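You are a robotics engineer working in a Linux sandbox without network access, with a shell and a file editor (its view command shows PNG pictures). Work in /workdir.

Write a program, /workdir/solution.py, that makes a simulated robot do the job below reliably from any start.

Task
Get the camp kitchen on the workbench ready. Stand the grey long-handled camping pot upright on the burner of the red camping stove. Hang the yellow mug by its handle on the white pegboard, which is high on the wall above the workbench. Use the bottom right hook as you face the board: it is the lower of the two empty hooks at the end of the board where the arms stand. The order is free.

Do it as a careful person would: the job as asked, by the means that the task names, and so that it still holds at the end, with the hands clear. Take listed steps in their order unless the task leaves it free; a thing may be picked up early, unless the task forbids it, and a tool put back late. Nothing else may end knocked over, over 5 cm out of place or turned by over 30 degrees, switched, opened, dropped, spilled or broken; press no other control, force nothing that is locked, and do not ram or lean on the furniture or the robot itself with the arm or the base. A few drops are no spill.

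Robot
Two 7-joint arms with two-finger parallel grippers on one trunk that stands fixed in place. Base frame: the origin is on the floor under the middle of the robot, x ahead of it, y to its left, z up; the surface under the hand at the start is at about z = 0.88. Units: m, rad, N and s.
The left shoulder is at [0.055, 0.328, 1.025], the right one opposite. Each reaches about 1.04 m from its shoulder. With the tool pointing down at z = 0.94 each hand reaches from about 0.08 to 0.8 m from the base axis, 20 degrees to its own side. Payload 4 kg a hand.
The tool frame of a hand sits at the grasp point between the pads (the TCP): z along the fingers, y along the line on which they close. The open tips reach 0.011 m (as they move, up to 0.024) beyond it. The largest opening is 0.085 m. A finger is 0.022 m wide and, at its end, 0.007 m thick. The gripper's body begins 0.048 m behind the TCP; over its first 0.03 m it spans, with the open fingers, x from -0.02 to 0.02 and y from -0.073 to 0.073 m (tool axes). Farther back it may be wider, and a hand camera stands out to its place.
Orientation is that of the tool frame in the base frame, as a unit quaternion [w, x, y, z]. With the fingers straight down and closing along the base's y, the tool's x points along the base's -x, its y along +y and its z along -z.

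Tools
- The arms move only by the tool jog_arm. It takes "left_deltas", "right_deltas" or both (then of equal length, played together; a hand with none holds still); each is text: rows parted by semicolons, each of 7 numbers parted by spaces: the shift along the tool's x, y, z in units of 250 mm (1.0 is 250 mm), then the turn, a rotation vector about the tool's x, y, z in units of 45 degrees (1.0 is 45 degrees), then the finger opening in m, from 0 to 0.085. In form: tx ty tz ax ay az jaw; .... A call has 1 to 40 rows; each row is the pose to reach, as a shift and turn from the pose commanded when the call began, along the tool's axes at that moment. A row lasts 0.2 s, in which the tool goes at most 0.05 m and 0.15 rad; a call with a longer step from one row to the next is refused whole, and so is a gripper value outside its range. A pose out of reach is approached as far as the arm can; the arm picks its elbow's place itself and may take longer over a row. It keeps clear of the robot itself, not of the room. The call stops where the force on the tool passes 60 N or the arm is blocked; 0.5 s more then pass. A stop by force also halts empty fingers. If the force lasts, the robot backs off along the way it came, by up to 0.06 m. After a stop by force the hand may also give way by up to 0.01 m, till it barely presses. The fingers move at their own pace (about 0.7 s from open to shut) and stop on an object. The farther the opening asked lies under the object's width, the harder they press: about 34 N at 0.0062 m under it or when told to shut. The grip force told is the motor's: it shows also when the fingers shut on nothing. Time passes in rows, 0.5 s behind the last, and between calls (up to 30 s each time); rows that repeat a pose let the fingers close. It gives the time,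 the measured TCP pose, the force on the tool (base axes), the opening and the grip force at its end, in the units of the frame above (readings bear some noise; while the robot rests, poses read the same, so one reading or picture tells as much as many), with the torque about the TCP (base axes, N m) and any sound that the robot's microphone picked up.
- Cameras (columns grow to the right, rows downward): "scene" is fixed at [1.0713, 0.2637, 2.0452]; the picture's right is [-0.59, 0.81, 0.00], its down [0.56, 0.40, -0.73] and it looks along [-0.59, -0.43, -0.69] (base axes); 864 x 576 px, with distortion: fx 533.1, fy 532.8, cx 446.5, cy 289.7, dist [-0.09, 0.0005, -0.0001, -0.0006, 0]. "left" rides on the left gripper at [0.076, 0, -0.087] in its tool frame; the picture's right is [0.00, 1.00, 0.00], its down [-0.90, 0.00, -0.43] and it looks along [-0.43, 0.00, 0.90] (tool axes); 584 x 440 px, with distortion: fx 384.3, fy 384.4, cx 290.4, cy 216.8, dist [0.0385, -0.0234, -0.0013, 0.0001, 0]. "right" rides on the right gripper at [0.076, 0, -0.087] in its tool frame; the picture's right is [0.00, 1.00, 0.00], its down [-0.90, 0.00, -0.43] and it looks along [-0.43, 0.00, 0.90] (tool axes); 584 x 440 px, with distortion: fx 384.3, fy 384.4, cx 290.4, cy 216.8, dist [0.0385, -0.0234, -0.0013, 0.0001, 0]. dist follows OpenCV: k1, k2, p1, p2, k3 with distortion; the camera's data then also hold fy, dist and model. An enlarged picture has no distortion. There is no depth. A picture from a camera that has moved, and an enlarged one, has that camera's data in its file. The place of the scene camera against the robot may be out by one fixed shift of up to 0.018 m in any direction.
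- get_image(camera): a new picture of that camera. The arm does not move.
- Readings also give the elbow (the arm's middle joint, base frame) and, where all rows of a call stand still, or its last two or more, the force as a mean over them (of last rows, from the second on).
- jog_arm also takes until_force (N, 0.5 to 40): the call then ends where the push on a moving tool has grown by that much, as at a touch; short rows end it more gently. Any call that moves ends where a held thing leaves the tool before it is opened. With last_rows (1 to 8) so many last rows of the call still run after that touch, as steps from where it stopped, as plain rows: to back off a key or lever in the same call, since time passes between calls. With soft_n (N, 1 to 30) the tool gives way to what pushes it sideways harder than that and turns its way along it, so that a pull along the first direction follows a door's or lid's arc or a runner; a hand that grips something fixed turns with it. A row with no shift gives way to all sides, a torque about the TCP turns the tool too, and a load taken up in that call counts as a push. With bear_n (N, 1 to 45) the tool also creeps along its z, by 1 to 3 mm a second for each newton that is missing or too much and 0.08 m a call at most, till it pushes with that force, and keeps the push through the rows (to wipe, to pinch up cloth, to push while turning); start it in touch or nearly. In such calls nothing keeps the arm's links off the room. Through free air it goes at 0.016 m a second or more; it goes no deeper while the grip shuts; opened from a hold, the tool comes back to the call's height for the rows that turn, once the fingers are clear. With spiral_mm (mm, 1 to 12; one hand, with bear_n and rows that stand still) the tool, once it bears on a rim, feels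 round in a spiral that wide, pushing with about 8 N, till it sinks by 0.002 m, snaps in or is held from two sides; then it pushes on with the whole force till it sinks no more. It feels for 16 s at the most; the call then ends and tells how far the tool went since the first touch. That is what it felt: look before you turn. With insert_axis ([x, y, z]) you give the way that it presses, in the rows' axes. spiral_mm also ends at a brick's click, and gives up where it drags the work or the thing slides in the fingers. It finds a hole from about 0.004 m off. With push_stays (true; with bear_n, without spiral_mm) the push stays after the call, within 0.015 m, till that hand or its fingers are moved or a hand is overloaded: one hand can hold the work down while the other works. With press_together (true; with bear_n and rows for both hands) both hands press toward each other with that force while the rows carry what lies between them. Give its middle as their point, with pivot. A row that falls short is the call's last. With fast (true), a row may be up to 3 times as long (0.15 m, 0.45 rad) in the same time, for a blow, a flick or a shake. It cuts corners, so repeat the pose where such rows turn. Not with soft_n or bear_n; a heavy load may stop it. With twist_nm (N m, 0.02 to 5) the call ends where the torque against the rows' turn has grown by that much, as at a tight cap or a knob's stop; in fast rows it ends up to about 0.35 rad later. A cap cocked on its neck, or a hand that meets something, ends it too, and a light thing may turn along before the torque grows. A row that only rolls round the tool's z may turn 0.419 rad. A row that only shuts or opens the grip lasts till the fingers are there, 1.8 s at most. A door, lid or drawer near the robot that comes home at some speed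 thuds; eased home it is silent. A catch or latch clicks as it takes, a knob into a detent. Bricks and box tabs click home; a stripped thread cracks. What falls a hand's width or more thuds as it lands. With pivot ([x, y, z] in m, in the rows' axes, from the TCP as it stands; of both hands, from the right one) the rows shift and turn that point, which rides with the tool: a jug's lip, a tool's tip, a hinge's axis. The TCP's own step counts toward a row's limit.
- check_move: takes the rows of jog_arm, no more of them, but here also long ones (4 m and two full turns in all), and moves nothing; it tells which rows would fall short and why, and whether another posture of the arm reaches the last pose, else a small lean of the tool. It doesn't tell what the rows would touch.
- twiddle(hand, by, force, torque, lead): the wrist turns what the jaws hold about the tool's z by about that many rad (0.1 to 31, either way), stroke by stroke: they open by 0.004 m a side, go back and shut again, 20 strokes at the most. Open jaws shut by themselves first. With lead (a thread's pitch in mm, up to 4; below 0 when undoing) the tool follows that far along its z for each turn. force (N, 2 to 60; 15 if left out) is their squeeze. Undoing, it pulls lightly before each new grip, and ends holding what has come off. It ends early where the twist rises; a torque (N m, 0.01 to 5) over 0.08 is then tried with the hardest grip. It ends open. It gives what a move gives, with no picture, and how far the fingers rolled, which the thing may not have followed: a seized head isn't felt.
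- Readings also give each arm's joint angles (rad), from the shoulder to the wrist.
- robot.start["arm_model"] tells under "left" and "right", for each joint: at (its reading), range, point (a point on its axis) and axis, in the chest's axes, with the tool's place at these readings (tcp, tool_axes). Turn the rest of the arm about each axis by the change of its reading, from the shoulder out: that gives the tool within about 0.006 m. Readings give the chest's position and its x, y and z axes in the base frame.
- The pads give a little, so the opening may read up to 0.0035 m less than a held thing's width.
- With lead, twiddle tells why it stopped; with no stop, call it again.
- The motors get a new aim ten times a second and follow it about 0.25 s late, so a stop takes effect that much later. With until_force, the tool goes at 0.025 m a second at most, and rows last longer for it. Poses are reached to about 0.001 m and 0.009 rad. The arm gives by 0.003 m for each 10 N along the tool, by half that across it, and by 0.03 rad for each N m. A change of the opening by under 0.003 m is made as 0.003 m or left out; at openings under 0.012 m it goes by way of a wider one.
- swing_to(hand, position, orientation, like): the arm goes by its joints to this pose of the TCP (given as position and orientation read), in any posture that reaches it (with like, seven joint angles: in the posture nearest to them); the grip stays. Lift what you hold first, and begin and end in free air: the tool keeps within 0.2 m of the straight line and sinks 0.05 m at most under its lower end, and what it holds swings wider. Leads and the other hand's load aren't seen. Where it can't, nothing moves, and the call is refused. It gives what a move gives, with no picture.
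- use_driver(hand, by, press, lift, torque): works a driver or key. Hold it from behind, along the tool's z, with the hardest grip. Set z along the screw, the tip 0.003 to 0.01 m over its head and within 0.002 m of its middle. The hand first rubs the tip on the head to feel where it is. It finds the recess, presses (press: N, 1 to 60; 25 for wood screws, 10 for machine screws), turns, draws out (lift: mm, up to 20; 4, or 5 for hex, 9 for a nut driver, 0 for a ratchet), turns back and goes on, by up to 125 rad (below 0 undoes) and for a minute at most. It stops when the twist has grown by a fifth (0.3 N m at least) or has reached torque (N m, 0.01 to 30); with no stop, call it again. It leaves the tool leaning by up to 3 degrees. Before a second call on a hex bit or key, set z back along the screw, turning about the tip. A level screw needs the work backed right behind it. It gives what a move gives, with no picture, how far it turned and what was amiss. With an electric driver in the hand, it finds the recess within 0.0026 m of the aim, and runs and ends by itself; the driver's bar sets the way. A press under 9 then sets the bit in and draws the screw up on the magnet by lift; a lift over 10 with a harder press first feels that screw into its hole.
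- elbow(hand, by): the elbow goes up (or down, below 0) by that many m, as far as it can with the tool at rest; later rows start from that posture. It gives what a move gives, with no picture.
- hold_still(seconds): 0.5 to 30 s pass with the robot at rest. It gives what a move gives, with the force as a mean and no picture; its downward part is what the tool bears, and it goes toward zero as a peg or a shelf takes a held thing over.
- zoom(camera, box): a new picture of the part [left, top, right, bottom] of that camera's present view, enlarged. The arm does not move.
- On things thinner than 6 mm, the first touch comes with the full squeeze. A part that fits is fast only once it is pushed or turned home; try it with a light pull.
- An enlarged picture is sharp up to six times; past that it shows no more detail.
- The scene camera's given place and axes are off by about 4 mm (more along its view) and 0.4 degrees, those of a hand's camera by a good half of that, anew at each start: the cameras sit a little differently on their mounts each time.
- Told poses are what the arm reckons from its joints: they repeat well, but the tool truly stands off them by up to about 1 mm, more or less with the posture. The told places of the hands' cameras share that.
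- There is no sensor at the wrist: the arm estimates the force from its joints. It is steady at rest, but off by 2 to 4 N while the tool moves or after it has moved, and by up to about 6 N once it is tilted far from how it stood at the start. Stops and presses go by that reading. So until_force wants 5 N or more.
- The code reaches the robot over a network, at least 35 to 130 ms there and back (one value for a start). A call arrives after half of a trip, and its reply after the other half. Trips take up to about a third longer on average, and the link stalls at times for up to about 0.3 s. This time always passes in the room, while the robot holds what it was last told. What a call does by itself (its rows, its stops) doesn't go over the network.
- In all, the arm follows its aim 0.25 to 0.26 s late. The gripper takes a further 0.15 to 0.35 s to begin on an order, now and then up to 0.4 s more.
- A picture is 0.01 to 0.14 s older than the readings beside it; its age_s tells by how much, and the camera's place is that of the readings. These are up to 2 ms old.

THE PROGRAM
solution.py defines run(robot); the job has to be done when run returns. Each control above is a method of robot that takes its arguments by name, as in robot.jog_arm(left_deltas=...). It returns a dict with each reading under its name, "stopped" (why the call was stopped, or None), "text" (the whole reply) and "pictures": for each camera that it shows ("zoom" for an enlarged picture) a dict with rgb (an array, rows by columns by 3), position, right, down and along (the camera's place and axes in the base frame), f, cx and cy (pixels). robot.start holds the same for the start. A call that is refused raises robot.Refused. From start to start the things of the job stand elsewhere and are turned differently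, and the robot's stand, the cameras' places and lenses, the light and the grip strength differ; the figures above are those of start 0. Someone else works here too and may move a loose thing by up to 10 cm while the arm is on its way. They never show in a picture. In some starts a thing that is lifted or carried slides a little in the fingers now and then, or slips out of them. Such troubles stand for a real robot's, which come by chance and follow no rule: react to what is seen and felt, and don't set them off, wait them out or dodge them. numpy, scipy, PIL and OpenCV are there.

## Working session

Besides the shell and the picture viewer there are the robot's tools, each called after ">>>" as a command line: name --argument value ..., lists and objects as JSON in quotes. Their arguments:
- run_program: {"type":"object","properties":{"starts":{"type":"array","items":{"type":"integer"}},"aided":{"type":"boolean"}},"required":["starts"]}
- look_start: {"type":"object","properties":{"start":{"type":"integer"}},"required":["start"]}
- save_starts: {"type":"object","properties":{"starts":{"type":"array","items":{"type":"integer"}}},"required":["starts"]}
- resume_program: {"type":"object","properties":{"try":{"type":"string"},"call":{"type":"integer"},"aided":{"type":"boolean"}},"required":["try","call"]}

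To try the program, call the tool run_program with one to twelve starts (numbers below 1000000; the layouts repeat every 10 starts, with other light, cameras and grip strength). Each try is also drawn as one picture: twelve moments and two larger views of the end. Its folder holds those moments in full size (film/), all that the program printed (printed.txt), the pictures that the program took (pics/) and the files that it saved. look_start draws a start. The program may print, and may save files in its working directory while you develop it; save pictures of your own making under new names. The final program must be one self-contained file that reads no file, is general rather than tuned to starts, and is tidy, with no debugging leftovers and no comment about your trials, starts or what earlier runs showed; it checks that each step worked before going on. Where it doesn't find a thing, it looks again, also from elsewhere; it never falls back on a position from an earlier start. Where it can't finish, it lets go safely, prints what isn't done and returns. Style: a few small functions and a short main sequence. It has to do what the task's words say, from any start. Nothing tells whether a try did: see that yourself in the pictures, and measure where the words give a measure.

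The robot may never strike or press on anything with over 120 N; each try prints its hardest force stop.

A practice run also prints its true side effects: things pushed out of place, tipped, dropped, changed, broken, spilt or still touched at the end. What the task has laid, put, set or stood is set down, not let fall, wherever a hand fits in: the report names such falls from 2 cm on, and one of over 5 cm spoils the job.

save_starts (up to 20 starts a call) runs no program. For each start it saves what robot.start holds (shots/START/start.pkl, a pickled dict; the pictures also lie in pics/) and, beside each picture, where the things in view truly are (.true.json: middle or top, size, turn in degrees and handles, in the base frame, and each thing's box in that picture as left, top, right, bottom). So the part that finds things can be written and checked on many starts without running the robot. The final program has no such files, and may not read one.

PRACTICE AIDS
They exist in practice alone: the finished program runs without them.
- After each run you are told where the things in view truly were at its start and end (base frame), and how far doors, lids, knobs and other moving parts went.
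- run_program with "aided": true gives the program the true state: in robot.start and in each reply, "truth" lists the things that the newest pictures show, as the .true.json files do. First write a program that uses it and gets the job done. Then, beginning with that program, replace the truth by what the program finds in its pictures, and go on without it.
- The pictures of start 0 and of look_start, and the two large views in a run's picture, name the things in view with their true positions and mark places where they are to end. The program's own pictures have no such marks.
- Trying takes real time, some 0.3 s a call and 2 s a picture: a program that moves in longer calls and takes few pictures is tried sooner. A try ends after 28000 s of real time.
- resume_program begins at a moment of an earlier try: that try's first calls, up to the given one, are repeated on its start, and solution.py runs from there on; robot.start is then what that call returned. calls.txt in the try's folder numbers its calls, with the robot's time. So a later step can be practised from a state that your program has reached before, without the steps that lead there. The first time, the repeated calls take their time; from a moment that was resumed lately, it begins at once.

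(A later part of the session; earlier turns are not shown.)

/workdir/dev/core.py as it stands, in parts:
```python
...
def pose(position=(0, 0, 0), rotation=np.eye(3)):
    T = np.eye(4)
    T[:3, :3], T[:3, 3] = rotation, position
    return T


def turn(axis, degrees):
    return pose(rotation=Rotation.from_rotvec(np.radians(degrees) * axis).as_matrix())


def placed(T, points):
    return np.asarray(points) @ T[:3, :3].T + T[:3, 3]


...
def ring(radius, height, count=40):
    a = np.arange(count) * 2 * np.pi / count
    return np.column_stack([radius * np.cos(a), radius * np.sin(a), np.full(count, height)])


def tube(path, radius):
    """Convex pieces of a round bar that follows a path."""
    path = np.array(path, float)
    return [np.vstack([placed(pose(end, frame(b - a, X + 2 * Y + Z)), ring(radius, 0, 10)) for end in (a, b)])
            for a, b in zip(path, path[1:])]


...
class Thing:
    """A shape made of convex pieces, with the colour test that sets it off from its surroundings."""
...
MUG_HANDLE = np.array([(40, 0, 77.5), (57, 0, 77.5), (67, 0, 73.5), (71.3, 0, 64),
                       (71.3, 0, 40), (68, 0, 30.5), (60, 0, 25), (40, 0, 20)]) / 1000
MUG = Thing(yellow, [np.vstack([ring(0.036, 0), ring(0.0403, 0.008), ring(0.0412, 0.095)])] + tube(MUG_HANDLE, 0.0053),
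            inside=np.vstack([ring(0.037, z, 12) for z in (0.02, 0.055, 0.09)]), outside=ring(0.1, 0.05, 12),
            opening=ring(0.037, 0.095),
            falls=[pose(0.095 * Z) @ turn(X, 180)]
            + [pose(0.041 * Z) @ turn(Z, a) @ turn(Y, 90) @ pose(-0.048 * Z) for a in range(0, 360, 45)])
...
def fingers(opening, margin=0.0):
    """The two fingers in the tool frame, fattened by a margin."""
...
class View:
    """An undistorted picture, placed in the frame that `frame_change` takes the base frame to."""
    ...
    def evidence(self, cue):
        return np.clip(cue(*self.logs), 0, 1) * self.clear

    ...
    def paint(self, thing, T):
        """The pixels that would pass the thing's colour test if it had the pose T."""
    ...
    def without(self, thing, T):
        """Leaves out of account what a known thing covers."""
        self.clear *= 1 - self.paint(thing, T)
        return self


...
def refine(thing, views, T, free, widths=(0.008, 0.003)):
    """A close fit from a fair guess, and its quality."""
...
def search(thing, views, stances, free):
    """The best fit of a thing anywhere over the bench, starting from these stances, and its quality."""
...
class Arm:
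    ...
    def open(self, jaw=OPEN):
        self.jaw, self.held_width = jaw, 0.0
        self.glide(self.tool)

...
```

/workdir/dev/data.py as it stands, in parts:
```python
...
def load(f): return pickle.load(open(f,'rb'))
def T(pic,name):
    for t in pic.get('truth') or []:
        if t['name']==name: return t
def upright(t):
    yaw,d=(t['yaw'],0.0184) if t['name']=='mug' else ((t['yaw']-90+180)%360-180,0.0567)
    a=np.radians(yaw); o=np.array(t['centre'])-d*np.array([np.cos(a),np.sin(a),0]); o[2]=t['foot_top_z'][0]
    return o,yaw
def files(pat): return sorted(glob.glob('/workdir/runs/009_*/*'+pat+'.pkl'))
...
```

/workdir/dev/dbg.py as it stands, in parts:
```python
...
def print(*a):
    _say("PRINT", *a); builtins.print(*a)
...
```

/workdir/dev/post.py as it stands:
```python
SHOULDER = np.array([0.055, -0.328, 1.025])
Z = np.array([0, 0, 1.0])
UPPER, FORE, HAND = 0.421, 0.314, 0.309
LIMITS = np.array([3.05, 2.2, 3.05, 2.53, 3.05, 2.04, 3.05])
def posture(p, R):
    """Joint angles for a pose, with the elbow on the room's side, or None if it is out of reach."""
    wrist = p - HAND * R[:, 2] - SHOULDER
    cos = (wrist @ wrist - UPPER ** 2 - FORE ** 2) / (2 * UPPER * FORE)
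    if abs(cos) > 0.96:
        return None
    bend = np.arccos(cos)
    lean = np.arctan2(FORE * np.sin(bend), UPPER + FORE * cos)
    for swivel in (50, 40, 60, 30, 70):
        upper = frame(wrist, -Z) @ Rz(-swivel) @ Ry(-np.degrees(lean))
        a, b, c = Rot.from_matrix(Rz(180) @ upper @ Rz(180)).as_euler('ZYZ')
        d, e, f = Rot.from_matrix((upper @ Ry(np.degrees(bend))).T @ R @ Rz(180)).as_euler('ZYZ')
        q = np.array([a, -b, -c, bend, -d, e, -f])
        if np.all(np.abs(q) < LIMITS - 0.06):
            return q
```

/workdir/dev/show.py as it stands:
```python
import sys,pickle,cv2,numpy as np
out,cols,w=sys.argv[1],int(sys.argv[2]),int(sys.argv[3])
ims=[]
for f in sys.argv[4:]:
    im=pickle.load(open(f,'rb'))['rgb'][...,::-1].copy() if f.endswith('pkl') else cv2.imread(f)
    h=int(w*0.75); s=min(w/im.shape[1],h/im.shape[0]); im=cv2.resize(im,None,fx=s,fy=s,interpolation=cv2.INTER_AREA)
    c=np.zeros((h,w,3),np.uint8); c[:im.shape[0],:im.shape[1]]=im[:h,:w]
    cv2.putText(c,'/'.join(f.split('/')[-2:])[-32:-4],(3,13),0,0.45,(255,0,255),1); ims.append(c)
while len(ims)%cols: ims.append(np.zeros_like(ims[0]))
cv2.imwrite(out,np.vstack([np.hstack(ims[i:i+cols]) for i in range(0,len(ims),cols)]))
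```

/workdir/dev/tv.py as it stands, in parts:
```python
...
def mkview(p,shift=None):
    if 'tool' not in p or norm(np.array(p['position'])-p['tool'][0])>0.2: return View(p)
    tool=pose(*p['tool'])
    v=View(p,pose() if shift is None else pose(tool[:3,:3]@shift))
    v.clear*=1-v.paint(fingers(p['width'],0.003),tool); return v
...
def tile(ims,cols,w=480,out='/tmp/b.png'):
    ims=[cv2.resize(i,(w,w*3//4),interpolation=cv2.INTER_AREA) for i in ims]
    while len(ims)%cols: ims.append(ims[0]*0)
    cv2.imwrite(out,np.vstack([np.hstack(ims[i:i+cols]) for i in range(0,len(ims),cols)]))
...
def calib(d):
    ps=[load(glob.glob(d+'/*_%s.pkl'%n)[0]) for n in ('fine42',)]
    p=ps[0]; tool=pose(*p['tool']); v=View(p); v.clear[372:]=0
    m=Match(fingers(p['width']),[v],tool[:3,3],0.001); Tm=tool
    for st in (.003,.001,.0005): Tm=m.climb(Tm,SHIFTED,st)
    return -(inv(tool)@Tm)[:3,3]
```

```bash
cd /workdir; sed -n '80,88p;180,265p' runs/014_start0/log.txt | sed 's/, /,/g; s/ w 0\./ w/; s/pot\[[^]]*\] y[-0-9.]* t[0-9]* //; s/STOP.*/STOP/' | grep -v "locate\|REFUSED" | cut -c1-175; ls runs/014_start0/*.pkl | sed -n '48,75p' | xargs -n1 basename | tr '\n' ' '
```

```text
plan_mug in hang_mug -> (0.0000 0.0000 0.0750 y130 t145) (0.3900 -0.1333 0.8800 y-30 t0)
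   #59 t122 open glide (0.6813 -0.1371 1.1201 y10 t135) w0851 q [-2.0,-0.7,-1.7,1.5,-1.1,0.9,0.6] F [-0.6,0.9,-0.9] mug[0.78,-0.139,0.936] y-90.0 t0 
   #60 t124 take swing (0.7472 -0.1502 1.1200 y41 t145) w0851 q [-2.6,-0.8,-2.0,0.9,-1.2,1.4,1.0] F [-1.1,-0.3,-1.5] mug[0.78,-0.139,0.936] y-90.0 t0 
   #61 t125 take glide (0.7462 -0.1474 1.0306 y42 t145) w0851 q [-2.6,-0.9,-2.0,1.2,-1.3,1.3,1.2] F [-1.1,2.8,2.7] mug[0.78,-0.139,0.936] y-90.0 t0 
   #62 pic 23 take look mug[0.78,-0.139,0.936] y-90.0 t0
refine in take -> (0.7803 -0.1198 0.8883 y-89 t0) 0.61
   #63 t127 take glide (0.7533 -0.1417 1.0120 y42 t146) w0851 q [-2.6,-0.9,-2.0,1.1,-1.3,1.3,1.2] F [0.5,3.0,-2.8] mug[0.78,-0.139,0.936] y-90.0 t0 STOP
   #64 pic 24 take look mug[0.78,-0.139,0.936] y-90.0 t0
refine in take -> (0.7802 -0.1194 0.8883 y-89 t0) 0.63
plan_mug in hang_mug -> (0.0000 0.0000 0.0750 y130 t145) (0.3900 -0.1333 0.8800 y-30 t0)
   #129 t276 open glide (0.6810 -0.1374 1.1199 y10 t135) w0851 q [-2.0,-0.7,-1.7,1.5,-1.1,0.9,0.6] F [-0.8,0.1,-2.3] mug[0.78,-0.139,0.936] y-90.0 t0 
   #130 t278 take swing (0.7463 -0.1496 1.1197 y41 t145) w0851 q [-2.6,-0.8,-2.0,0.9,-1.2,1.4,1.0] F [-0.4,0.1,-1.8] mug[0.78,-0.139,0.936] y-90.0 t0 
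   #131 t279 take glide (0.7469 -0.1472 1.0296 y42 t145) w0851 q [-2.6,-0.9,-2.0,1.2,-1.3,1.3,1.2] F [-1.5,4.0,1.7] mug[0.78,-0.139,0.936] y-90.0 t0 
   #132 pic 43 take look mug[0.78,-0.139,0.936] y-90.0 t0
refine in take -> (0.7802 -0.1195 0.8880 y-89 t0) 0.62
   #133 t282 take glide (0.7657 -0.1359 0.9914 y41 t145) w0851 q [-2.6,-0.9,-2.0,1.1,-1.4,1.2,1.2] F [-2.3,-0.3,0.6] mug[0.78,-0.139,0.936] y-90.0 t0 
   #134 pic 44 take look mug[0.78,-0.139,0.936] y-90.0 t0
refine in take -> (0.7804 -0.1193 0.8880 y-89 t0) 0.65
   #135 t284 take glide (0.7799 -0.1191 0.9625 y41 t145) w0851 q [-2.6,-1.0,-2.1,1.1,-1.4,1.2,1.2] F [-2.1,0.2,-0.8] mug[0.78,-0.139,0.936] y-90.0 t0 
   #136 pic 45 take look mug[0.78,-0.139,0.936] y-90.0 t0
refine in take -> (0.7801 -0.1196 0.8880 y-89 t0) 0.71
   #137 t286 shut glide (0.7804 -0.1199 0.9630 y41 t145) w08 q [-2.6,-1.0,-2.1,1.1,-1.4,1.2,1.2] F [-1.5,0.2,-1.3] mug[0.78,-0.139,0.936] y-90.0 t0 
   #138 t287 carry_mug glide (0.7801 -0.1196 0.9830 y41 t145) w08 q [-2.6,-1.0,-2.0,1.1,-1.4,1.2,1.2] F [-1.1,-0.4,-5.2] mug[0.78,-0.139,0.955] y-90.0 t0 
   #139 t289 carry_mug glide (0.7804 -0.1197 1.1194 y41 t145) w08 q [-2.7,-0.9,-2.0,0.7,-1.3,1.5,0.9] F [-0.5,-0.1,-4.3] mug[0.78,-0.138,1.092] y-90.0 t0 
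   #140 t292 carry_mug swing (0.5849 -0.1263 1.1194 y70 t145) w08 q [-2.4,-0.7,-1.8,1.3,-1.3,1.7,1.7] F [-0.7,-1.4,-4.3] mug[0.594,-0.143,1.092] y-61.0 t0 
   #141 t294 carry_mug swing (0.3899 -0.1331 1.1202 y100 t145) w08 q [-2.1,-0.4,-1.7,1.6,-0.9,1.8,2.2] F [-0.9,-0.8,-4.8] mug[0.406,-0.143,1.093] y-31.0 t0 
   #142 pic 46 carry_mug grip_now mug[0.406,-0.143,1.093] y-31.0 t0
refine in grip_now -> (-0.0454 -0.0000 0.0609 y124 t143) 0.67
   #143 t296 set_down glide (0.3904 -0.1332 0.9674 y100 t144) w08 q [-2.3,-0.6,-1.9,2.0,-1.0,1.6,2.5] F [-0.4,0.0,-2.7] mug[0.407,-0.142,0.94] y-31.0 t1 
   #144 t299 set_down glide (0.3905 -0.1330 0.9557 y100 t144) w08 q [-2.3,-0.6,-1.9,2.0,-1.1,1.6,2.6] F [-2.0,-0.3,-2.4] mug[0.407,-0.142,0.928] y-31.0 t1 STOP
   #145 t300 open glide (0.3905 -0.1330 0.9558 y100 t144) w0851 q [-2.3,-0.6,-1.9,2.0,-1.1,1.6,2.6] F [-2.0,-0.2,0.7] mug[0.407,-0.141,0.928] y-31.0 t0 
   #146 t302 let_go glide (0.3972 -0.1741 1.1197 y100 t144) w0851 q [-2.3,-0.4,-1.8,1.6,-0.8,1.8,2.2] F [-1.4,-0.3,-1.1] mug[0.407,-0.141,0.928] y-31.0 t0 
   #147 t303 open glide (0.3974 -0.1746 1.1198 y100 t144) w0851 q [-2.3,-0.4,-1.8,1.6,-0.8,1.8,2.2] F [-1.3,-0.4,-0.8] mug[0.407,-0.141,0.928] y-31.0 t0 
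plan_mug in hang_mug -> (0.0000 0.0000 0.0750 y130 t120) None
   #154 t325 open glide (0.3932 -0.1408 1.1329 y-80 t165) w0851 q [-1.7,-0.6,-1.6,1.3,-0.4,1.7,-1.4] F [-0.5,1.9,-1.9] mug[0.407,-0.141,0.928] y-31.0 t0 
   #155 t327 take swing (0.3903 -0.1213 1.1297 y-39 t154) w0851 q [-2.0,-0.6,-2.1,1.0,-0.2,2.0,-0.9] F [-0.8,0.0,-2.0] mug[0.407,-0.141,0.928] y-31.0 t0 
   #156 t329 swing glide (0.3892 -0.1180 1.1302 y-33 t152) w0851 q [-2.2,-0.6,-2.6,1.0,0.0,2.1,-1.0] F [-0.5,0.5,-3.0] mug[0.407,-0.141,0.928] y-31.0 t0 
   #157 t329 swing glide (0.3890 -0.1180 1.1301 y-32 t152) w0851 q [-2.2,-0.6,-2.6,1.0,0.0,2.0,-1.0] F [-0.9,0.6,-2.6] mug[0.407,-0.141,0.928] y-31.0 t0 
   #158 t337 take swing (0.3804 -0.0637 1.1195 y100 t120) w0851 q [-1.7,-1.0,-1.9,1.0,0.1,2.0,1.4] F [-1.5,0.3,-2.6] mug[0.407,-0.141,0.928] y-31.0 t0 
   #159 t339 take glide (0.3797 -0.0633 0.9927 y100 t120) w0851 q [-1.6,-1.1,-1.9,1.2,-0.0,1.8,1.3] F [-0.8,1.2,-3.2] mug[0.407,-0.141,0.928] y-31.0 t0 
   #160 pic 49 take look mug[0.407,-0.141,0.928] y-31.0 t0
refine in take -> (0.3921 -0.1364 0.8781 y-30 t0) 0.49
   #161 t341 take glide (0.3877 -0.1070 0.9715 y100 t120) w0851 q [-1.6,-1.1,-1.9,1.4,-0.0,1.6,1.3] F [-1.6,2.7,-2.0] mug[0.407,-0.141,0.928] y-31.0 t0 
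   #162 pic 50 take look mug[0.407,-0.141,0.928] y-31.0 t0
refine in take -> (0.3921 -0.1350 0.8781 y-30 t0) 0.41
   #163 t344 take glide (0.3921 -0.1338 0.9529 y99 t120) w0851 q [-1.6,-1.1,-1.9,1.5,-0.0,1.5,1.3] F [-2.9,3.3,-1.1] mug[0.407,-0.142,0.928] y-31.0 t0 
   #164 pic 51 take look mug[0.407,-0.142,0.928] y-32.0 t0
refine in take -> (0.3919 -0.1355 0.8781 y-30 t0) 0.55
   #165 t346 shut glide (0.3917 -0.1338 0.9530 y99 t120) w0796 q [-1.6,-1.1,-1.9,1.5,-0.0,1.5,1.3] F [-2.4,2.5,-2.4] mug[0.407,-0.142,0.928] y-31.0 t0 
   #166 t347 hook_mug glide (0.3923 -0.1341 0.9730 y100 t120) w0796 q [-1.6,-1.1,-1.9,1.4,-0.0,1.5,1.3] F [-1.3,1.3,-5.8] mug[0.408,-0.142,0.947] y-31.0 t0 
   #167 t348 hook_mug glide (0.3914 -0.1344 1.1196 y99 t120) w0792 q [-1.6,-0.9,-1.8,1.2,0.1,1.8,1.5] F [-1.6,1.7,-5.4] mug[0.407,-0.141,1.094] y-29.0 t0 
   #168 t351 hook_mug swing (0.4707 -0.2327 1.2602 y42 t105) w0792 q [-1.5,-0.7,-1.7,1.4,0.6,1.3,0.8] F [-2.2,1.4,-5.6] mug[0.504,-0.239,1.25] y-38.0 t45 
   #169 t354 hook_mug swing (0.5497 -0.3304 1.3999 y30 t82) w0792 q [-1.7,-0.7,-1.6,1.5,1.1,1.0,0.0] F [-2.8,0.7,-6.1] mug[0.582,-0.334,1.415] y-84.0 t89 
   #170 t356 thread_mug swing (0.6077 -0.4486 1.5387 y30 t81) w0792 q [-2.1,-0.5,-1.8,1.1,1.0,0.9,0.4] F [-4.2,0.7,-6.9] mug[0.64,-0.452,1.553] y-84.0 t89 
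   #171 pic 52 thread_mug grip_now mug[0.64,-0.452,1.553] y-84.0 t89
refine in grip_now -> (0.0757 0.0000 0.0429 y112 t119) 0.35
   #172 t357 thread_mug glide (0.5949 -0.4481 1.5383 y29 t81) w0792 q [-2.1,-0.5,-1.7,1.1,1.0,0.9,0.4] F [-3.9,0.4,-6.6] mug[0.627,-0.452,1.553] y-85.0 t89 
   #173 t359 thread_mug glide (0.5953 -0.4777 1.5345 y29 t81) w0792 q [-2.1,-0.5,-1.7,1.2,1.0,0.8,0.4] F [-3.1,0.4,-6.0] mug[0.628,-0.481,1.55] y-86.0 t89 
   #174 t360 thread_mug glide (0.5951 -0.5007 1.5257 y29 t82) w0792 q [-2.1,-0.5,-1.7,1.2,1.0,0.8,0.3] F [-3.6,0.8,-5.8] mug[0.627,-0.505,1.54] y-85.0 t89 
   #175 t362 thread_mug glide (0.5962 -0.5064 1.5195 y29 t81) w0792 q [-2.1,-0.5,-1.6,1.3,1.0,0.7,0.3] F [-1.4,2.5,-5.2] mug[0.628,-0.51,1.535] y-85.0 t89 STOP
   #176 t365 thread_mug glide (0.5948 -0.4498 1.5396 y29 t82) w0792 q [-2.1,-0.5,-1.7,1.1,0.9,0.9,0.4] F [-3.1,-0.8,-6.2] mug[0.627,-0.454,1.554] y-86.0 t89 
thread_mug in <genexpr> -> False
   #177 t366 thread_mug swing (0.6080 -0.4483 1.5381 y29 t81) w0792 q [-2.1,-0.5,-1.7,1.1,0.9,0.9,0.4] F [-4.8,0.0,-5.4] mug[0.64,-0.452,1.553] y-84.0 t89 
   #178 pic 53 thread_mug grip_now mug[0.64,-0.452,1.553] y-84.0 t89
refine in grip_now -> (0.0758 0.0000 0.0430 y113 t120) 0.35
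   #179 t367 thread_mug glide (0.5947 -0.4491 1.5387 y29 t81) w0792 q [-2.0,-0.5,-1.6,1.1,0.9,0.8,0.4] F [-2.5,0.8,-5.6] mug[0.623,-0.454,1.554] y-88.0 t89 
   #180 t369 thread_mug glide (0.5944 -0.4793 1.5357 y29 t82) w0792 q [-2.1,-0.5,-1.6,1.2,0.9,0.8,0.4] F [-3.3,0.6,-6.6] mug[0.624,-0.484,1.551] y-87.0 t89 
   #181 t371 thread_mug glide (0.5962 -0.5016 1.5254 y30 t81) w0792 q [-2.1,-0.5,-1.6,1.2,0.9,0.7,0.4] F [-1.9,0.3,-5.1] mug[0.625,-0.506,1.54] y-87.0 t89 
   #182 t372 thread_mug glide (0.5962 -0.5053 1.5211 y30 t80) w0792 q [-2.1,-0.5,-1.6,1.3,1.0,0.7,0.3] F [-0.7,1.2,-5.0] mug[0.625,-0.51,1.537] y-87.0 t90 STOP
   #183 t376 thread_mug glide (0.5953 -0.4492 1.5396 y29 t82) w0792 q [-2.1,-0.5,-1.6,1.1,0.9,0.9,0.5] F [-3.3,-0.7,-6.1] mug[0.624,-0.455,1.554] y-87.0 t89 
thread_mug in <genexpr> -> False
   #184 t376 thread_mug swing (0.6070 -0.4489 1.5385 y29 t81) w0792 q [-2.1,-0.5,-1.7,1.1,0.8,0.8,0.5] F [-2.9,-0.6,-6.3] mug[0.636,-0.454,1.554] y-87.0 t89 
   #185 pic 54 thread_mug grip_now mug[0.636,-0.454,1.554] y-87.0 t89
refine in grip_now -> (0.0697 0.0000 0.0410 y112 t119) 0.43
   #186 t377 thread_mug glide (0.6013 -0.4470 1.5384 y29 t81) w0792 q [-2.1,-0.5,-1.6,1.1,0.9,0.8,0.4] F [-2.6,0.2,-6.0] mug[0.63,-0.452,1.553] y-87.0 t89 
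   #187 t379 thread_mug glide (0.6011 -0.4758 1.5344 y29 t81) w0792 q [-2.1,-0.5,-1.6,1.1,0.9,0.8,0.4] F [-2.6,1.2,-6.1] mug[0.63,-0.481,1.55] y-89.0 t90 
   #188 t381 thread_mug glide (0.6021 -0.5000 1.5255 y29 t81) w0792 q [-2.1,-0.5,-1.6,1.2,0.9,0.7,0.4] F [-3.3,0.9,-6.3] mug[0.631,-0.505,1.541] y-89.0 t90 
   #189 t383 thread_mug glide (0.6030 -0.5083 1.5191 y29 t81) w0792 q [-2.1,-0.5,-1.6,1.2,0.9,0.7,0.4] F [-0.1,-1.1,-3.9] mug[0.632,-0.513,1.534] y-88.0 t89 STOP
   #190 t386 thread_mug glide (0.6007 -0.4458 1.5372 y29 t82) w0792 q [-2.1,-0.6,-1.6,1.1,0.8,0.8,0.5] F [-3.2,-0.9,-7.2] mug[0.629,-0.451,1.552] y-88.0 t89 
thread_mug in <genexpr> -> False
   #191 t389 hook_mug swing (0.5395 -0.2999 1.3794 y28 t73) w0792 q [-1.7,-0.7,-1.8,1.6,1.4,1.2,-0.2] F [-2.8,0.1,-6.3] mug[0.571,-0.3,1.394] y-80.0 t88 
   #192 t391 swing glide (0.4665 -0.2169 1.2496 y40 t100) w0792 q [-1.6,-0.6,-2.1,1.5,0.9,1.5,0.6] F [-1.4,0.1,-6.2] mug[0.499,-0.219,1.238] y-31.0 t44 
   #193 t394 hook_mug swing (0.3916 -0.1336 1.1199 y99 t120) w0792 q [-1.6,-0.9,-1.9,1.2,0.2,1.8,1.4] F [-2.6,2.2,-5.4] mug[0.407,-0.136,1.089] y-29.0 t4 
   #194 t396 set_down glide (0.3910 -0.1349 0.9643 y100 t120) w0796 q [-1.6,-1.1,-2.0,1.5,0.1,1.5,1.2] F [-1.1,1.0,-6.1] mug[0.406,-0.137,0.929] y-29.0 t4 
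48_locate_look.pkl 49_take_look.pkl 50_take_look.pkl 51_take_look.pkl 52_thread_mug_grip_now.pkl 53_thread_mug_grip_now.pkl 54_thread_mug_grip_now.pkl 55_locate_look.pkl 56_locate_look.pkl 57_take_look.pkl 58_take_look.pkl 59_take_look.pkl 60_thread_mug_grip_now.pkl 61_hangs_look.pkl 
```

```bash
cd /workdir; python3 dev/show.py /tmp/a.png 4 380 runs/014_start0/{24,46,49,50,51,52,60,61}_*.pkl; sed -n 60,175p dev/post.py 2>/dev/null | head -5; wc -l dev/lib.py dev/post.py; grep -n "def " dev/post.py dev/lib.py
```

```text
  87 dev/lib.py
  19 dev/post.py
 106 total
dev/post.py:5:def posture(p, R):
dev/lib.py:6:def unit(v):
dev/lib.py:10:def frame(z, x):
dev/lib.py:17:def look_pose(eye, target, up):
dev/lib.py:24:    def __init__(s, robot, side='right'):
dev/lib.py:29:    def pose(s):
dev/lib.py:32:    def rows(s, p, R, step=0.04, turn=0.12, jaw=None):
dev/lib.py:38:    def go(s, p, R=None, step=0.04, turn=0.12, jaw=None, **kw):
dev/lib.py:47:    def snap(s, name, cam=None, box=None):
dev/lib.py:55:def project(pic, P):
dev/lib.py:65:def Rz(a): return Rot.from_euler('z', a, degrees=True).as_matrix()
dev/lib.py:66:def Rx(a): return Rot.from_euler('x', a, degrees=True).as_matrix()
dev/lib.py:67:def Ry(a): return Rot.from_euler('y', a, degrees=True).as_matrix()
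dev/lib.py:68:def down(az): return frame([0, 0, -1], Rz(az)[:, 0])
dev/lib.py:69:def mug_grasp(phi, depth=0.012):
dev/lib.py:73:def truth(r, name):
dev/lib.py:76:def zoom_at(a, name, P, half):
dev/lib.py:80:def side(az, phi, cam):
dev/lib.py:83:def rep(a, tag):
```

View /tmp/a.png

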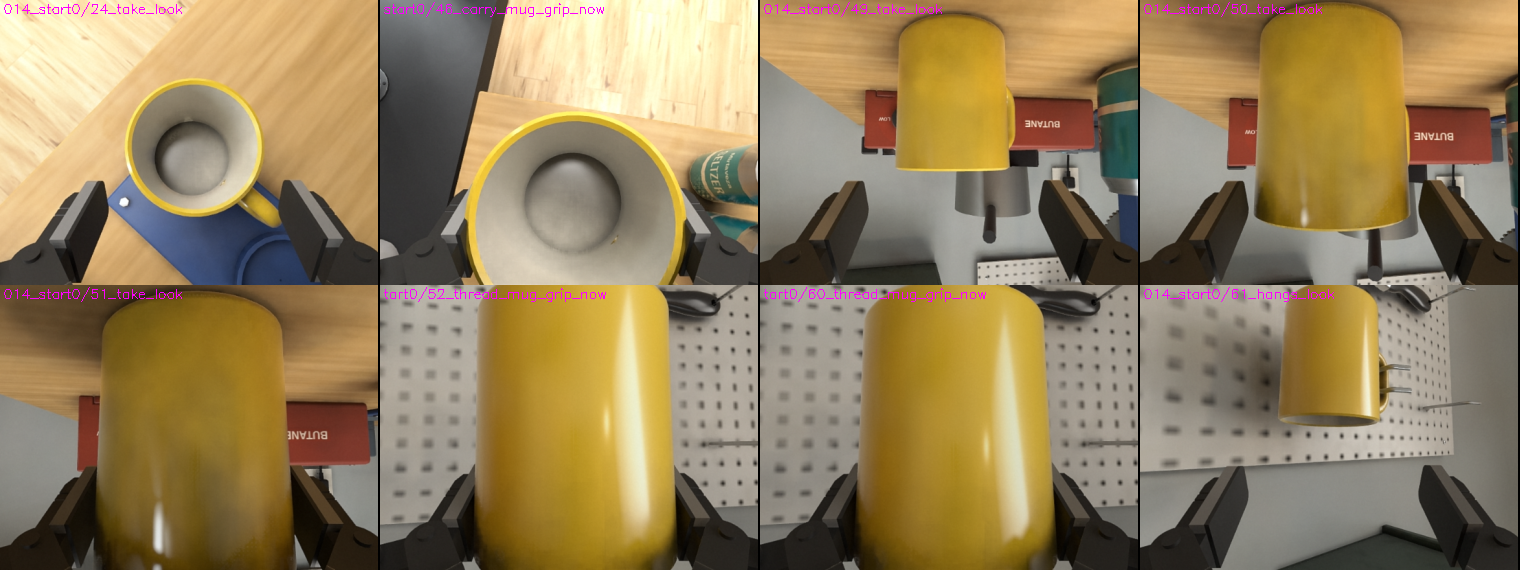

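```bash
cd /workdir; cat dev/data.py; python3 - <<'E'
import pickle
p=pickle.load(open('/workdir/runs/014_start0/52_thread_mug_grip_now.pkl','rb'))
print([t for t in p['truth'] if t['name']=='mug'])
E
sed -n '290,330p' runs/014_start0/log.txt | sed 's/, /,/g; s/ w 0\./ w/; s/pot\[[^]]*\] y[-0-9.]* t[0-9]* //; s/STOP.*/STOP/; s/ q \[[^]]*\]//' | cut -c1-175; grep -n "def first_grip" -A42 dev/e5.py | head -70; grep -n "^def " dev/e5.py
```

```text
import pickle,glob,json,numpy as np
from scipy.spatial.transform import Rotation as Rot
def load(f): return pickle.load(open(f,'rb'))
def T(pic,name):
    for t in pic.get('truth') or []:
        if t['name']==name: return t
def upright(t):
    yaw,d=(t['yaw'],0.0184) if t['name']=='mug' else ((t['yaw']-90+180)%360-180,0.0567)
    a=np.radians(yaw); o=np.array(t['centre'])-d*np.array([np.cos(a),np.sin(a),0]); o[2]=t['foot_top_z'][0]
    return o,yaw
def files(pat): return sorted(glob.glob('/workdir/runs/009_*/*'+pat+'.pkl'))
def scenes():
    for s in range(20):
        st=load('/workdir/shots/%d/start.pkl'%s); p=dict(st['pictures']['scene'])
        j=glob.glob('/workdir/shots/%d/pics/*scene*.true.json'%s)[0]; t=json.load(open(j))
        p['truth']=t if isinstance(t,list) else t.get('things',t); yield 's%d'%s,p
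    for f in files('00_scene'): yield f.split('/')[-2][4:],load(f)
[{'name': 'mug', 'centre': [0.64, -0.452, 1.553], 'size': [0.119, 0.08, 0.095], 'yaw': -84.0, 'tilt': 89, 'foot_top_z': [1.481, 1.626], 'handles': [[0.636, -0.477, 1.6]]}]
   #212 t446 take glide (0.3751 -0.0572 0.9929 y102 t120) w0851 F [-1.4,1.0,-1.7] mug[0.406,-0.133,0.928] y-29.0 t0 
   #213 pic 57 take look mug[0.406,-0.133,0.928] y-29.0 t0
refine in take -> (0.3908 -0.1284 0.8781 y-28 t0) 0.49
   #214 t449 take glide (0.3844 -0.0983 0.9699 y103 t120) w0851 F [-0.4,1.2,-2.7] mug[0.406,-0.133,0.928] y-29.0 t0 
   #215 pic 58 take look mug[0.406,-0.133,0.928] y-29.0 t0
refine in take -> (0.3903 -0.1278 0.8781 y-28 t0) 0.42
   #216 t451 take glide (0.3904 -0.1272 0.9544 y101 t120) w0851 F [-1.5,4.1,-1.1] mug[0.406,-0.134,0.928] y-29.0 t0 
   #217 pic 59 take look mug[0.406,-0.134,0.928] y-29.0 t0
refine in take -> (0.3901 -0.1279 0.8781 y-28 t0) 0.53
   #218 t453 shut glide (0.3903 -0.1276 0.9544 y101 t120) w0796 F [-1.6,3.5,0.8] mug[0.406,-0.134,0.928] y-28.0 t0 
   #219 t454 hook_mug glide (0.3903 -0.1274 0.9730 y101 t120) w0796 F [-1.9,1.9,-5.5] mug[0.406,-0.134,0.946] y-28.0 t0 
   #220 t456 hook_mug glide (0.3913 -0.1276 1.1207 y102 t120) w0792 F [-2.3,1.2,-5.4] mug[0.407,-0.134,1.091] y-27.0 t0 
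   #221 t458 hook_mug swing (0.4706 -0.2289 1.2601 y42 t104) w0792 F [-1.9,2.0,-6.1] mug[0.502,-0.235,1.25] y-37.0 t45 
   #222 t461 hook_mug swing (0.5501 -0.3298 1.3996 y30 t81) w0792 F [-2.1,0.1,-6.0] mug[0.579,-0.337,1.415] y-90.0 t90 
   #223 t463 thread_mug swing (0.6074 -0.4491 1.5385 y30 t81) w0792 F [-3.7,1.8,-5.2] mug[0.637,-0.456,1.554] y-90.0 t90 
   #224 pic 60 thread_mug grip_now mug[0.637,-0.456,1.554] y-90.0 t90
refine in grip_now -> (0.0682 0.0000 0.0433 y113 t120) 0.39
   #225 t464 thread_mug glide (0.6018 -0.4456 1.5379 y30 t82) w0792 F [-3.4,0.4,-5.9] mug[0.631,-0.452,1.554] y-89.0 t90 
   #226 t466 thread_mug glide (0.6009 -0.4752 1.5347 y30 t81) w0792 F [-1.9,1.1,-6.1] mug[0.63,-0.482,1.55] y-88.0 t89 
   #227 t468 thread_mug glide (0.6020 -0.4993 1.5248 y30 t81) w0792 F [-2.1,0.7,-6.6] mug[0.631,-0.506,1.54] y-89.0 t90 
   #228 t470 thread_mug glide (0.6019 -0.5171 1.5076 y30 t81) w0792 F [-3.0,1.4,-6.0] mug[0.631,-0.524,1.523] y-89.0 t90 
   #229 t472 thread_mug glide (0.6021 -0.5632 1.4968 y24 t57) w0792 F [-5.3,0.1,-7.4] mug[0.631,-0.561,1.513] y48.0 t89 
   #230 t474 thread_mug glide (0.6020 -0.5630 1.4945 y24 t57) w0792 F [-4.8,0.1,-7.4] mug[0.631,-0.561,1.511] y42.0 t89 STOP
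thread_mug in <genexpr> -> True
   #231 t475 open glide (0.6015 -0.5632 1.4949 y24 t57) w0851 F [-5.0,-0.1,-4.2] mug[0.636,-0.56,1.509] y175.0 t92 
   #232 t477 hook_mug glide (0.5865 -0.5434 1.4784 y24 t56) w0851 F [-4.2,-2.2,-3.2] mug[0.636,-0.56,1.509] y-176.0 t92 
   #233 t479 hook_mug glide (0.5456 -0.4906 1.4342 y24 t56) w0851 F [-3.7,-1.3,-3.8] mug[0.636,-0.56,1.509] y-176.0 t92 
   #234 pic 61 hangs look mug[0.636,-0.56,1.509] y-176.0 t92
refine in hangs -> (0.6850 -0.5594 1.4964 y-106 t91) 0.40
hangs in hook_mug -> True
   #235 t485 hook_mug swing (0.5398 -0.3000 1.3801 y29 t73) w0851 F [-2.1,0.7,-2.8] mug[0.636,-0.56,1.509] y-176.0 t92 
109:def first_grip(mug):
110-    o, yaw = mug; best = None
111-    for lean in (30, 35, 40, 45, 50, 55):
112-        for az in range(-100, 40, 5):
113-            d = abs(wrap(az - yaw)); R = side(az, lean, 1)
114-            if 52 < d < 128 or posture(o + GP, R) is None or posture(o + GP + [-0.05, 0, 0.16], R) is None: continue
115-            cost = lean + 0.5 * abs(wrap(az - 40 - yaw - 10))
116-            if best is None or cost < best[0]: best = cost, az, R
117-    return best[1:]
118-def take(a, mug, grip, tag, hi):
119-    for k in range(4):
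120-        R = grip(mug); g = mug[0] + GP
121-        a.swing(g + hi(R), R); m2 = standing(a, 'mug', tag + '_hi')
122-        if not same(mug, m2, 0.02): print('MOVED'); mug = m2; continue
123-        a.go(g - 0.065 * R[:, 2], R); m2 = standing(a, 'mug', tag + '_pre')
124-        if not same(mug, m2, 0.003): print('MOVED'); mug = m2; a.go(g + hi(R)); continue
125-        a.go(g, step=0.01, until_force=6); m2 = standing(a, 'mug', tag + '_at')
126-        if not same(mug, m2, 0.003): print('MOVED'); mug = m2; a.go(g - 0.065 * R[:, 2]); a.go(g + hi(R)); continue
127-        a.go(g, jaw=0)
128-        return mug, g, R
129-    raise RuntimeError('mug not taken')
130-def do_mug(a, robot, spot, tip):
131-    mug = unpack(truth(robot.start, 'mug'))
132-    a.swing([0.55, -0.15, 1.18], side(-40, 35, 1)); a.snap('mug_far')
133-    mug, g, R = take(a, mug, lambda m: first_grip(m)[1], 'mug', lambda R: -0.16 * R[:, 2])
134-    a.go(g + [0, 0, 0.02], step=0.01, tag='lift'); a.snap('mug_lift')
135-    a.go(g + [-0.05, 0, 0.16], step=0.025); a.snap('mug_up')
136-    g = spot + GP; R2 = Rz(wrap(-45 - mug[1])) @ R
137-    a.swing(g + 0.16 * Z, R2, 'carry'); a.snap('mug_carried')
138-    a.go(g + 0.012 * Z, step=0.025); a.snap('mug_over')
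139-    a.go(g - 0.012 * Z, step=0.002, until_force=5)
140-    a.go(a.pose()[0], jaw=0.085)
141-    a.go(g - 0.065 * a.pose()[1][:, 2]); mug = standing(a, 'mug', 'mug_put')
142-    a.swing(g + [0.0, 0.02, 0.14], down(45)); mug = standing(a, 'mug', 'mug_top')
143-    mug, g, R = take(a, mug, lambda m: Rz(m[1]) @ GR, 'mug2', lambda R: -0.085 * R[:, 2] + 0.035 * Z)
144-    a.go(g + 0.02 * Z, step=0.01, tag='lift'); a.snap('mug2_lift')
145-    a.go(g + 0.14 * Z)
146-    p, R = hook_pose(tip, 0.05, 0.03, 30)
147-    a.swing([0.55, -0.33, 1.40], R, 'way'); a.snap('way')
148-    a.swing(p, R); a.snap('pre_hook')
149-    for k, w in enumerate([(0.02, 0.026, 30), (-0.003, 0.017, 30), (-0.022, -0.001, 30), (-0.032, -0.001, 0)]):
150-        a.go(*hook_pose(tip, *w), step=0.005, turn=0.06, until_force=6)
151-    a.snap('in')
4:def brief(r):
44:def view(T, R, d): return np.array(T) - R @ (CAM_AT + d * CAM_R[:, 2])
45:def reach(p, R): return np.linalg.norm(p - 0.31 * R[:, 2] - SHOULDER)
46:def wrap(a): return (a + 180) % 360 - 180
47:def standing(a, name, tag):
53:def unpack(t):
57:def same(u, v, tol=0.008): return np.linalg.norm(u[0] - v[0]) < tol and abs(wrap(u[1] - v[1])) < 8
59:def do_pot(a, robot):
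93:def hook_pose(tip, y, z, gam):
96:def do_hook(a, robot):
109:def first_grip(mug):
118:def take(a, mug, grip, tag, hi):
130:def do_mug(a, robot, spot, tip):
158:def run(robot):
```

```bash
cd /workdir; cat > dev/t11.py <<'E'
exec(open('/workdir/dev/tv.py').read())
ims=[]; sh=np.array([0.0013,-0.0026,-0.0012])
import re
log=open('/workdir/runs/014_start0/log.txt').read()
sh=-np.array([float(x) for x in re.search(r'refine in calibrate -> \((\S+) (\S+) (\S+)',log).groups()]); print(sh)
for n in ('49','50','51','52','60','61'):
    p=load(glob.glob('/workdir/runs/014_start0/%s*.pkl'%n)[0]); v=mkview(p,sh); t=T(p,'mug')
    ev=cv2.cvtColor(np.uint8(v.evidence(MUG.cue)*255),cv2.COLOR_GRAY2BGR)
    if t['tilt']<2:
        o,y=upright(t); Tm=pose(o)@turn(Z,y)
        cs,_=cv2.findContours(v.paint(MUG,Tm),cv2.RETR_LIST,cv2.CHAIN_APPROX_NONE); cv2.drawContours(ev,cs,-1,(255,0,255),1)
        print(n,o*1000,y)
    ims.append(ev)
tile(ims,3,520)
E
python3 dev/t11.py
```

```text
[ 0. -0. -0.]
49 [ 391.2 -131.5  880. ] -31.0
50 [ 391.2 -131.5  880. ] -31.0
51 [ 391.4 -132.2  880. ] -32.0
```

View /tmp/b.png

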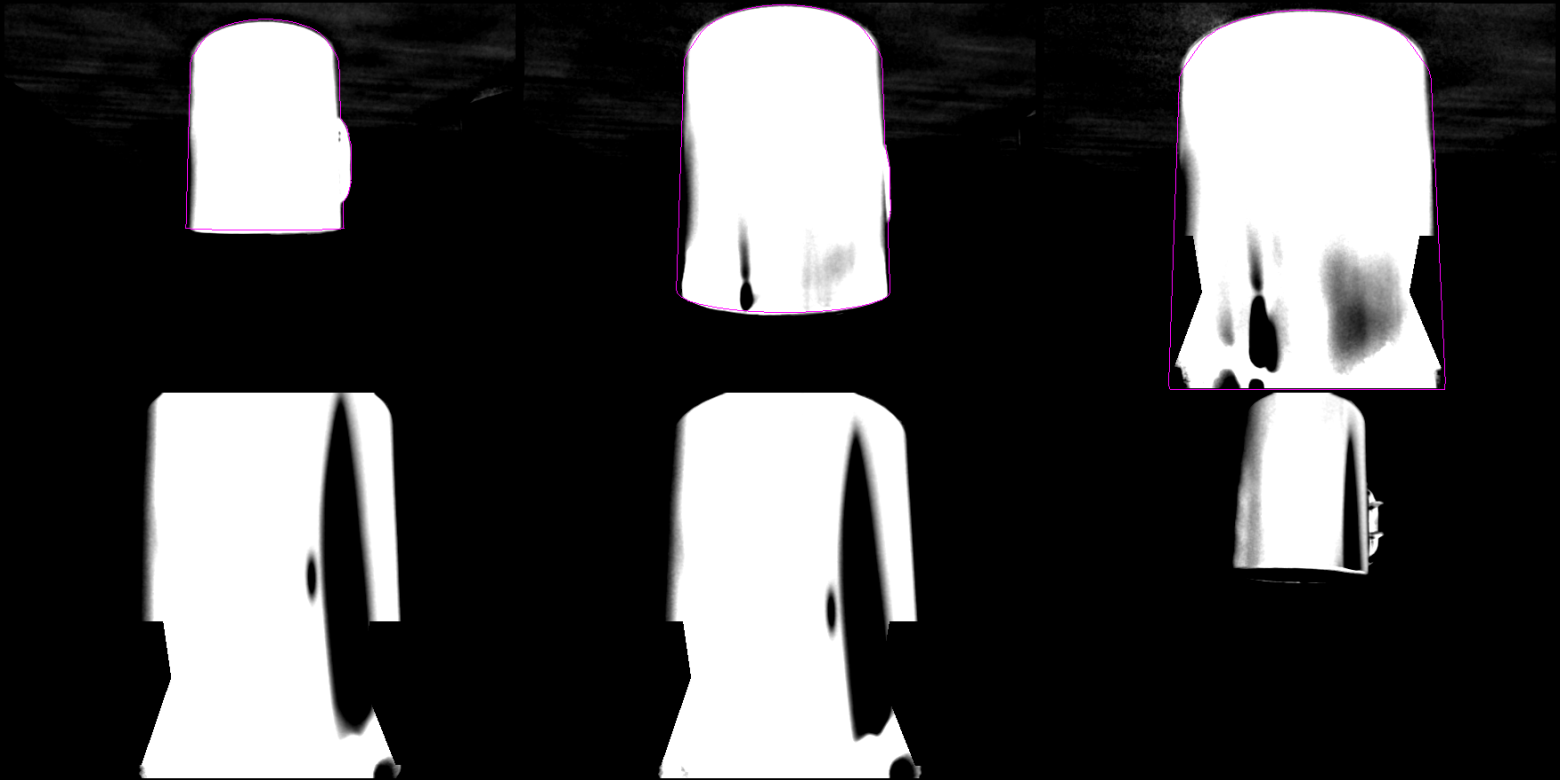

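```bash
cd /workdir; cat > dev/t12.py <<'E'
exec(open('/workdir/dev/tv.py').read()); import re
def hand(azimuth, lean, roll=180): return turn(Z, azimuth) @ turn(Y, 180 - lean) @ turn(Z, roll)
HANG_GRIP = pose(0.075 * Z) @ hand(-50, 60, 0); BAR=np.array([0.0713,0,0.05])
S=[]
for f in files('pre_hook'): S.append((f.split('/')[-2][-2:],load(f),calib(f.rsplit('/',1)[0])))
for d in sorted(glob.glob('/workdir/runs/01[4-9]_*')+glob.glob('/workdir/runs/02*_*')):
    m=re.search(r'refine in calibrate -> \((\S+) (\S+) (\S+)',open(d+'/log.txt').read())
    for f in sorted(glob.glob(d+'/*thread_mug_grip_now.pkl')): S.append((f.split('/')[-1][:2],load(f),-np.array([float(x) for x in m.groups()])))
p=load(files('mug_top')[0]); t=T(p,'mug'); o,y=upright(t); print('handle point',placed(inv(pose(o)@turn(Z,y)),t['handles'][0])*1000)
HP=placed(inv(pose(o)@turn(Z,y)),t['handles'][0])
def mug(cue,r0,r1,r2): return Thing(cue,[np.vstack([ring(r0, 0), ring(r1, 0.008), ring(r2, 0.095)])] + tube(MUG_HANDLE, 0.0053),opening=ring(0.037, 0.095))
V={'none':None,'old':mug(yellow,.036,.0403,.0412),'r40':mug(yellow,.037,.040,.040),
   'warm':mug(lambda r,g,b:(g-b-0.15)/0.3,.037,.040,.040),'warm2':mug(lambda r,g,b:(g-b-0.1)/0.2,.037,.040,.040),'warm3':mug(lambda r,g,b:(g-b-0.2)/0.4,.037,.040,.040)}
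for k,th in V.items():
    E=[]
    for n,p,sh in S:
        tool=pose(*p['tool']); v=View(p,inv(tool)@pose(tool[:3,:3]@sh)).without(fingers(p['width'],0.004),pose())
        Tm,q=(inv(HANG_GRIP),0) if th is None else refine(th,[v],inv(HANG_GRIP),[0,2,4])
        E.append([*(placed(tool@Tm,HP)-T(p,'mug')['handles'][0])*1000,q*100])
    E=np.array(E); print(k); print(np.round(E.T).astype(int))
print([n for n,_,_ in S])
E
python3 dev/t12.py
```

```text
handle point [70.7  0.  54. ]
none
[[   0   -1  193   -1    0    0   -7    1   -1   -4   -7   -7   -2   -2]
 [   1    0 -224    1    1    1    0    1    1   -4   -7   -7   -5   -3]
 [  -1   -1  703    1    0   -1   -1   -1    0    0    0    0    0    0]
 [   0    0    0    0    0    0    0    0    0    0    0    0    0    0]]
old
[[  11    7  193   10   11   20   -2   12   10    9    5    5    4    5]
 [  -7   -7 -224  -10   -9  -22   -5   -8  -10   -9   -7   -6   -7   -7]
 [   1    0  703    3    2    4   -1    1    2    1    0    0    0    0]
 [  44   34    0   37   33   41   46   44   48   44   35   35   43   40]]
r40
[[   8    7  193    7    9   18   -3    9    7    6    0    1    4    6]
 [  -7   -7 -224   -9   -8  -23   -4   -6   -8   -8   -5   -4   -7   -7]
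 [   1    0  703    2    2    4   -1    1    2    1   -1    0    0    0]
 [  46   37    0   38   37   42   49   50   55   49   42   40   45   41]]
warm
[[   2    3  198    4    7    8   -1    4    5    2    2    2    0    3]
 [  -1   -2 -239   -5   -5  -10   -1   -1   -4   -3   -3   -2   -3   -4]
 [   0    0  706    2    1    1   -1    0    1    0   -1   -1   -1    0]
 [  65   57    0   55   50   47   60   61   64   60   49   48   62   57]]
warm2
[[   1   -2  198    2    6    2    0    3    4    1    2    2    0   -1]
 [   0    1 -255   -2   -5   -5   -1    0   -2   -2   -2   -2   -2   -1]
 [   0   -1  709    1    1    0   -1    0    1    0   -1   -1   -1   -1]
 [  63   66    0   61   56   60   64   64   64   49   56   55   66   67]]
warm3
[[   8    5  193    6    8   11   -1    5    7    2    0    1    5    4]
 [  -4   -4 -224   -6   -6  -13   -2   -3   -6   -4   -3   -3   -6   -5]
 [   0    0  703    2    1    2   -1    0    1    0   -1    0    0    0]
 [  55   50    0   50   44   47   56   56   59   59   51   50   54   51]]
['20', '21', '22', '24', '25', '26', '27', '28', '29', '37', '52', '53', '54', '60']
```

```bash
cd /workdir; python3 - <<'E'
s=open('dev/t12.py').read()
a=s.index("V={"); b=s.index("for k,th in V")
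s=s[:a]+'''S=[x for x in S if x[0]!='22']
def ad(o,w): return lambda r,g,b:(g-b-np.percentile(g-b,20)-o)/w
def ad2(o,w): return lambda r,g,b:(r-b-np.percentile(r-b,20)-o)/w
V={'a':mug(ad(.03,.15),.037,.040,.040),'b':mug(ad(.05,.1),.037,.040,.040),'c':mug(ad(.05,.2),.037,.0395,.0395),'d':mug(ad2(.05,.2),.037,.040,.040),'e':mug(ad2(.05,.2),.036,.0403,.0412),'f':mug(ad2(.08,.1),.0375,.040,.040)}
'''+s[b:].replace("print(np.round(E.T).astype(int))","print(np.round(E.T).astype(int)[[0,1,3]], E.std(0))")
open('dev/t12.py','w').write(s)
E
python3 dev/t12.py; python3 dev/show.py /tmp/a.png 4 380 runs/009_start{25,26,27,28}/*pre_hook.pkl
```

```text
handle point [70.7  0.  54. ]
a
[[ 1 -2  2 -1 -1  0  2  3  0  1  2  0 -2]
 [ 0  1 -2  0 -2 -1  1 -2 -2 -2 -1 -2 -1]
 [67 70 63 66 66 65 64 69 66 62 58 67 69]] [1.4 1.  0.7 3. ]
b
[[ 0 -2  2 -1  2  0  2  2  0  1  1 -1 -2]
 [ 1  1 -2  0 -4 -1  1 -1 -2 -2 -1 -1 -1]
 [69 71 64 67 64 66 65 70 66 62 59 68 71]] [1.3 1.2 0.7 3.3]
c
[[ 0 -1  2 -1  0  0  1  3  1  1  1  0 -2]
 [ 1  1 -2  0 -2  0  1 -2 -2 -1  0 -1  0]
 [69 71 62 65 69 66 65 69 66 61 61 66 69]] [1.3 1.1 0.7 3.2]
d
[[ 1 -2  1 -1 -1  0  2  2  0  1  2  0 -2]
 [ 0  1 -2  0 -2 -1  1 -1 -2 -2 -1 -1 -1]
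 [69 70 66 68 65 66 65 70 65 59 58 67 70]] [1.3 1.  0.7 3.7]
e
[[ 4  3  4  1  5  0  4  5  1  4  4  3  3]
 [-1 -1 -3 -2 -6 -3 -1 -3 -2 -4 -3 -3 -3]
 [64 51 62 63 52 62 65 67 65 52 50 66 62]] [1.6 1.4 0.7 6.2]
f
[[ 0 -2  0 -1 -1  0  1  1  0 -2 -1 -1 -2]
 [ 1  1 -1  0 -2 -1  1 -1 -2 -1 -1 -1 -1]
 [71 74 69 70 67 68 67 71 66 66 65 69 74]] [1.  1.  0.7 2.8]
['20', '21', '24', '25', '26', '27', '28', '29', '37', '52', '53', '54', '60']
```

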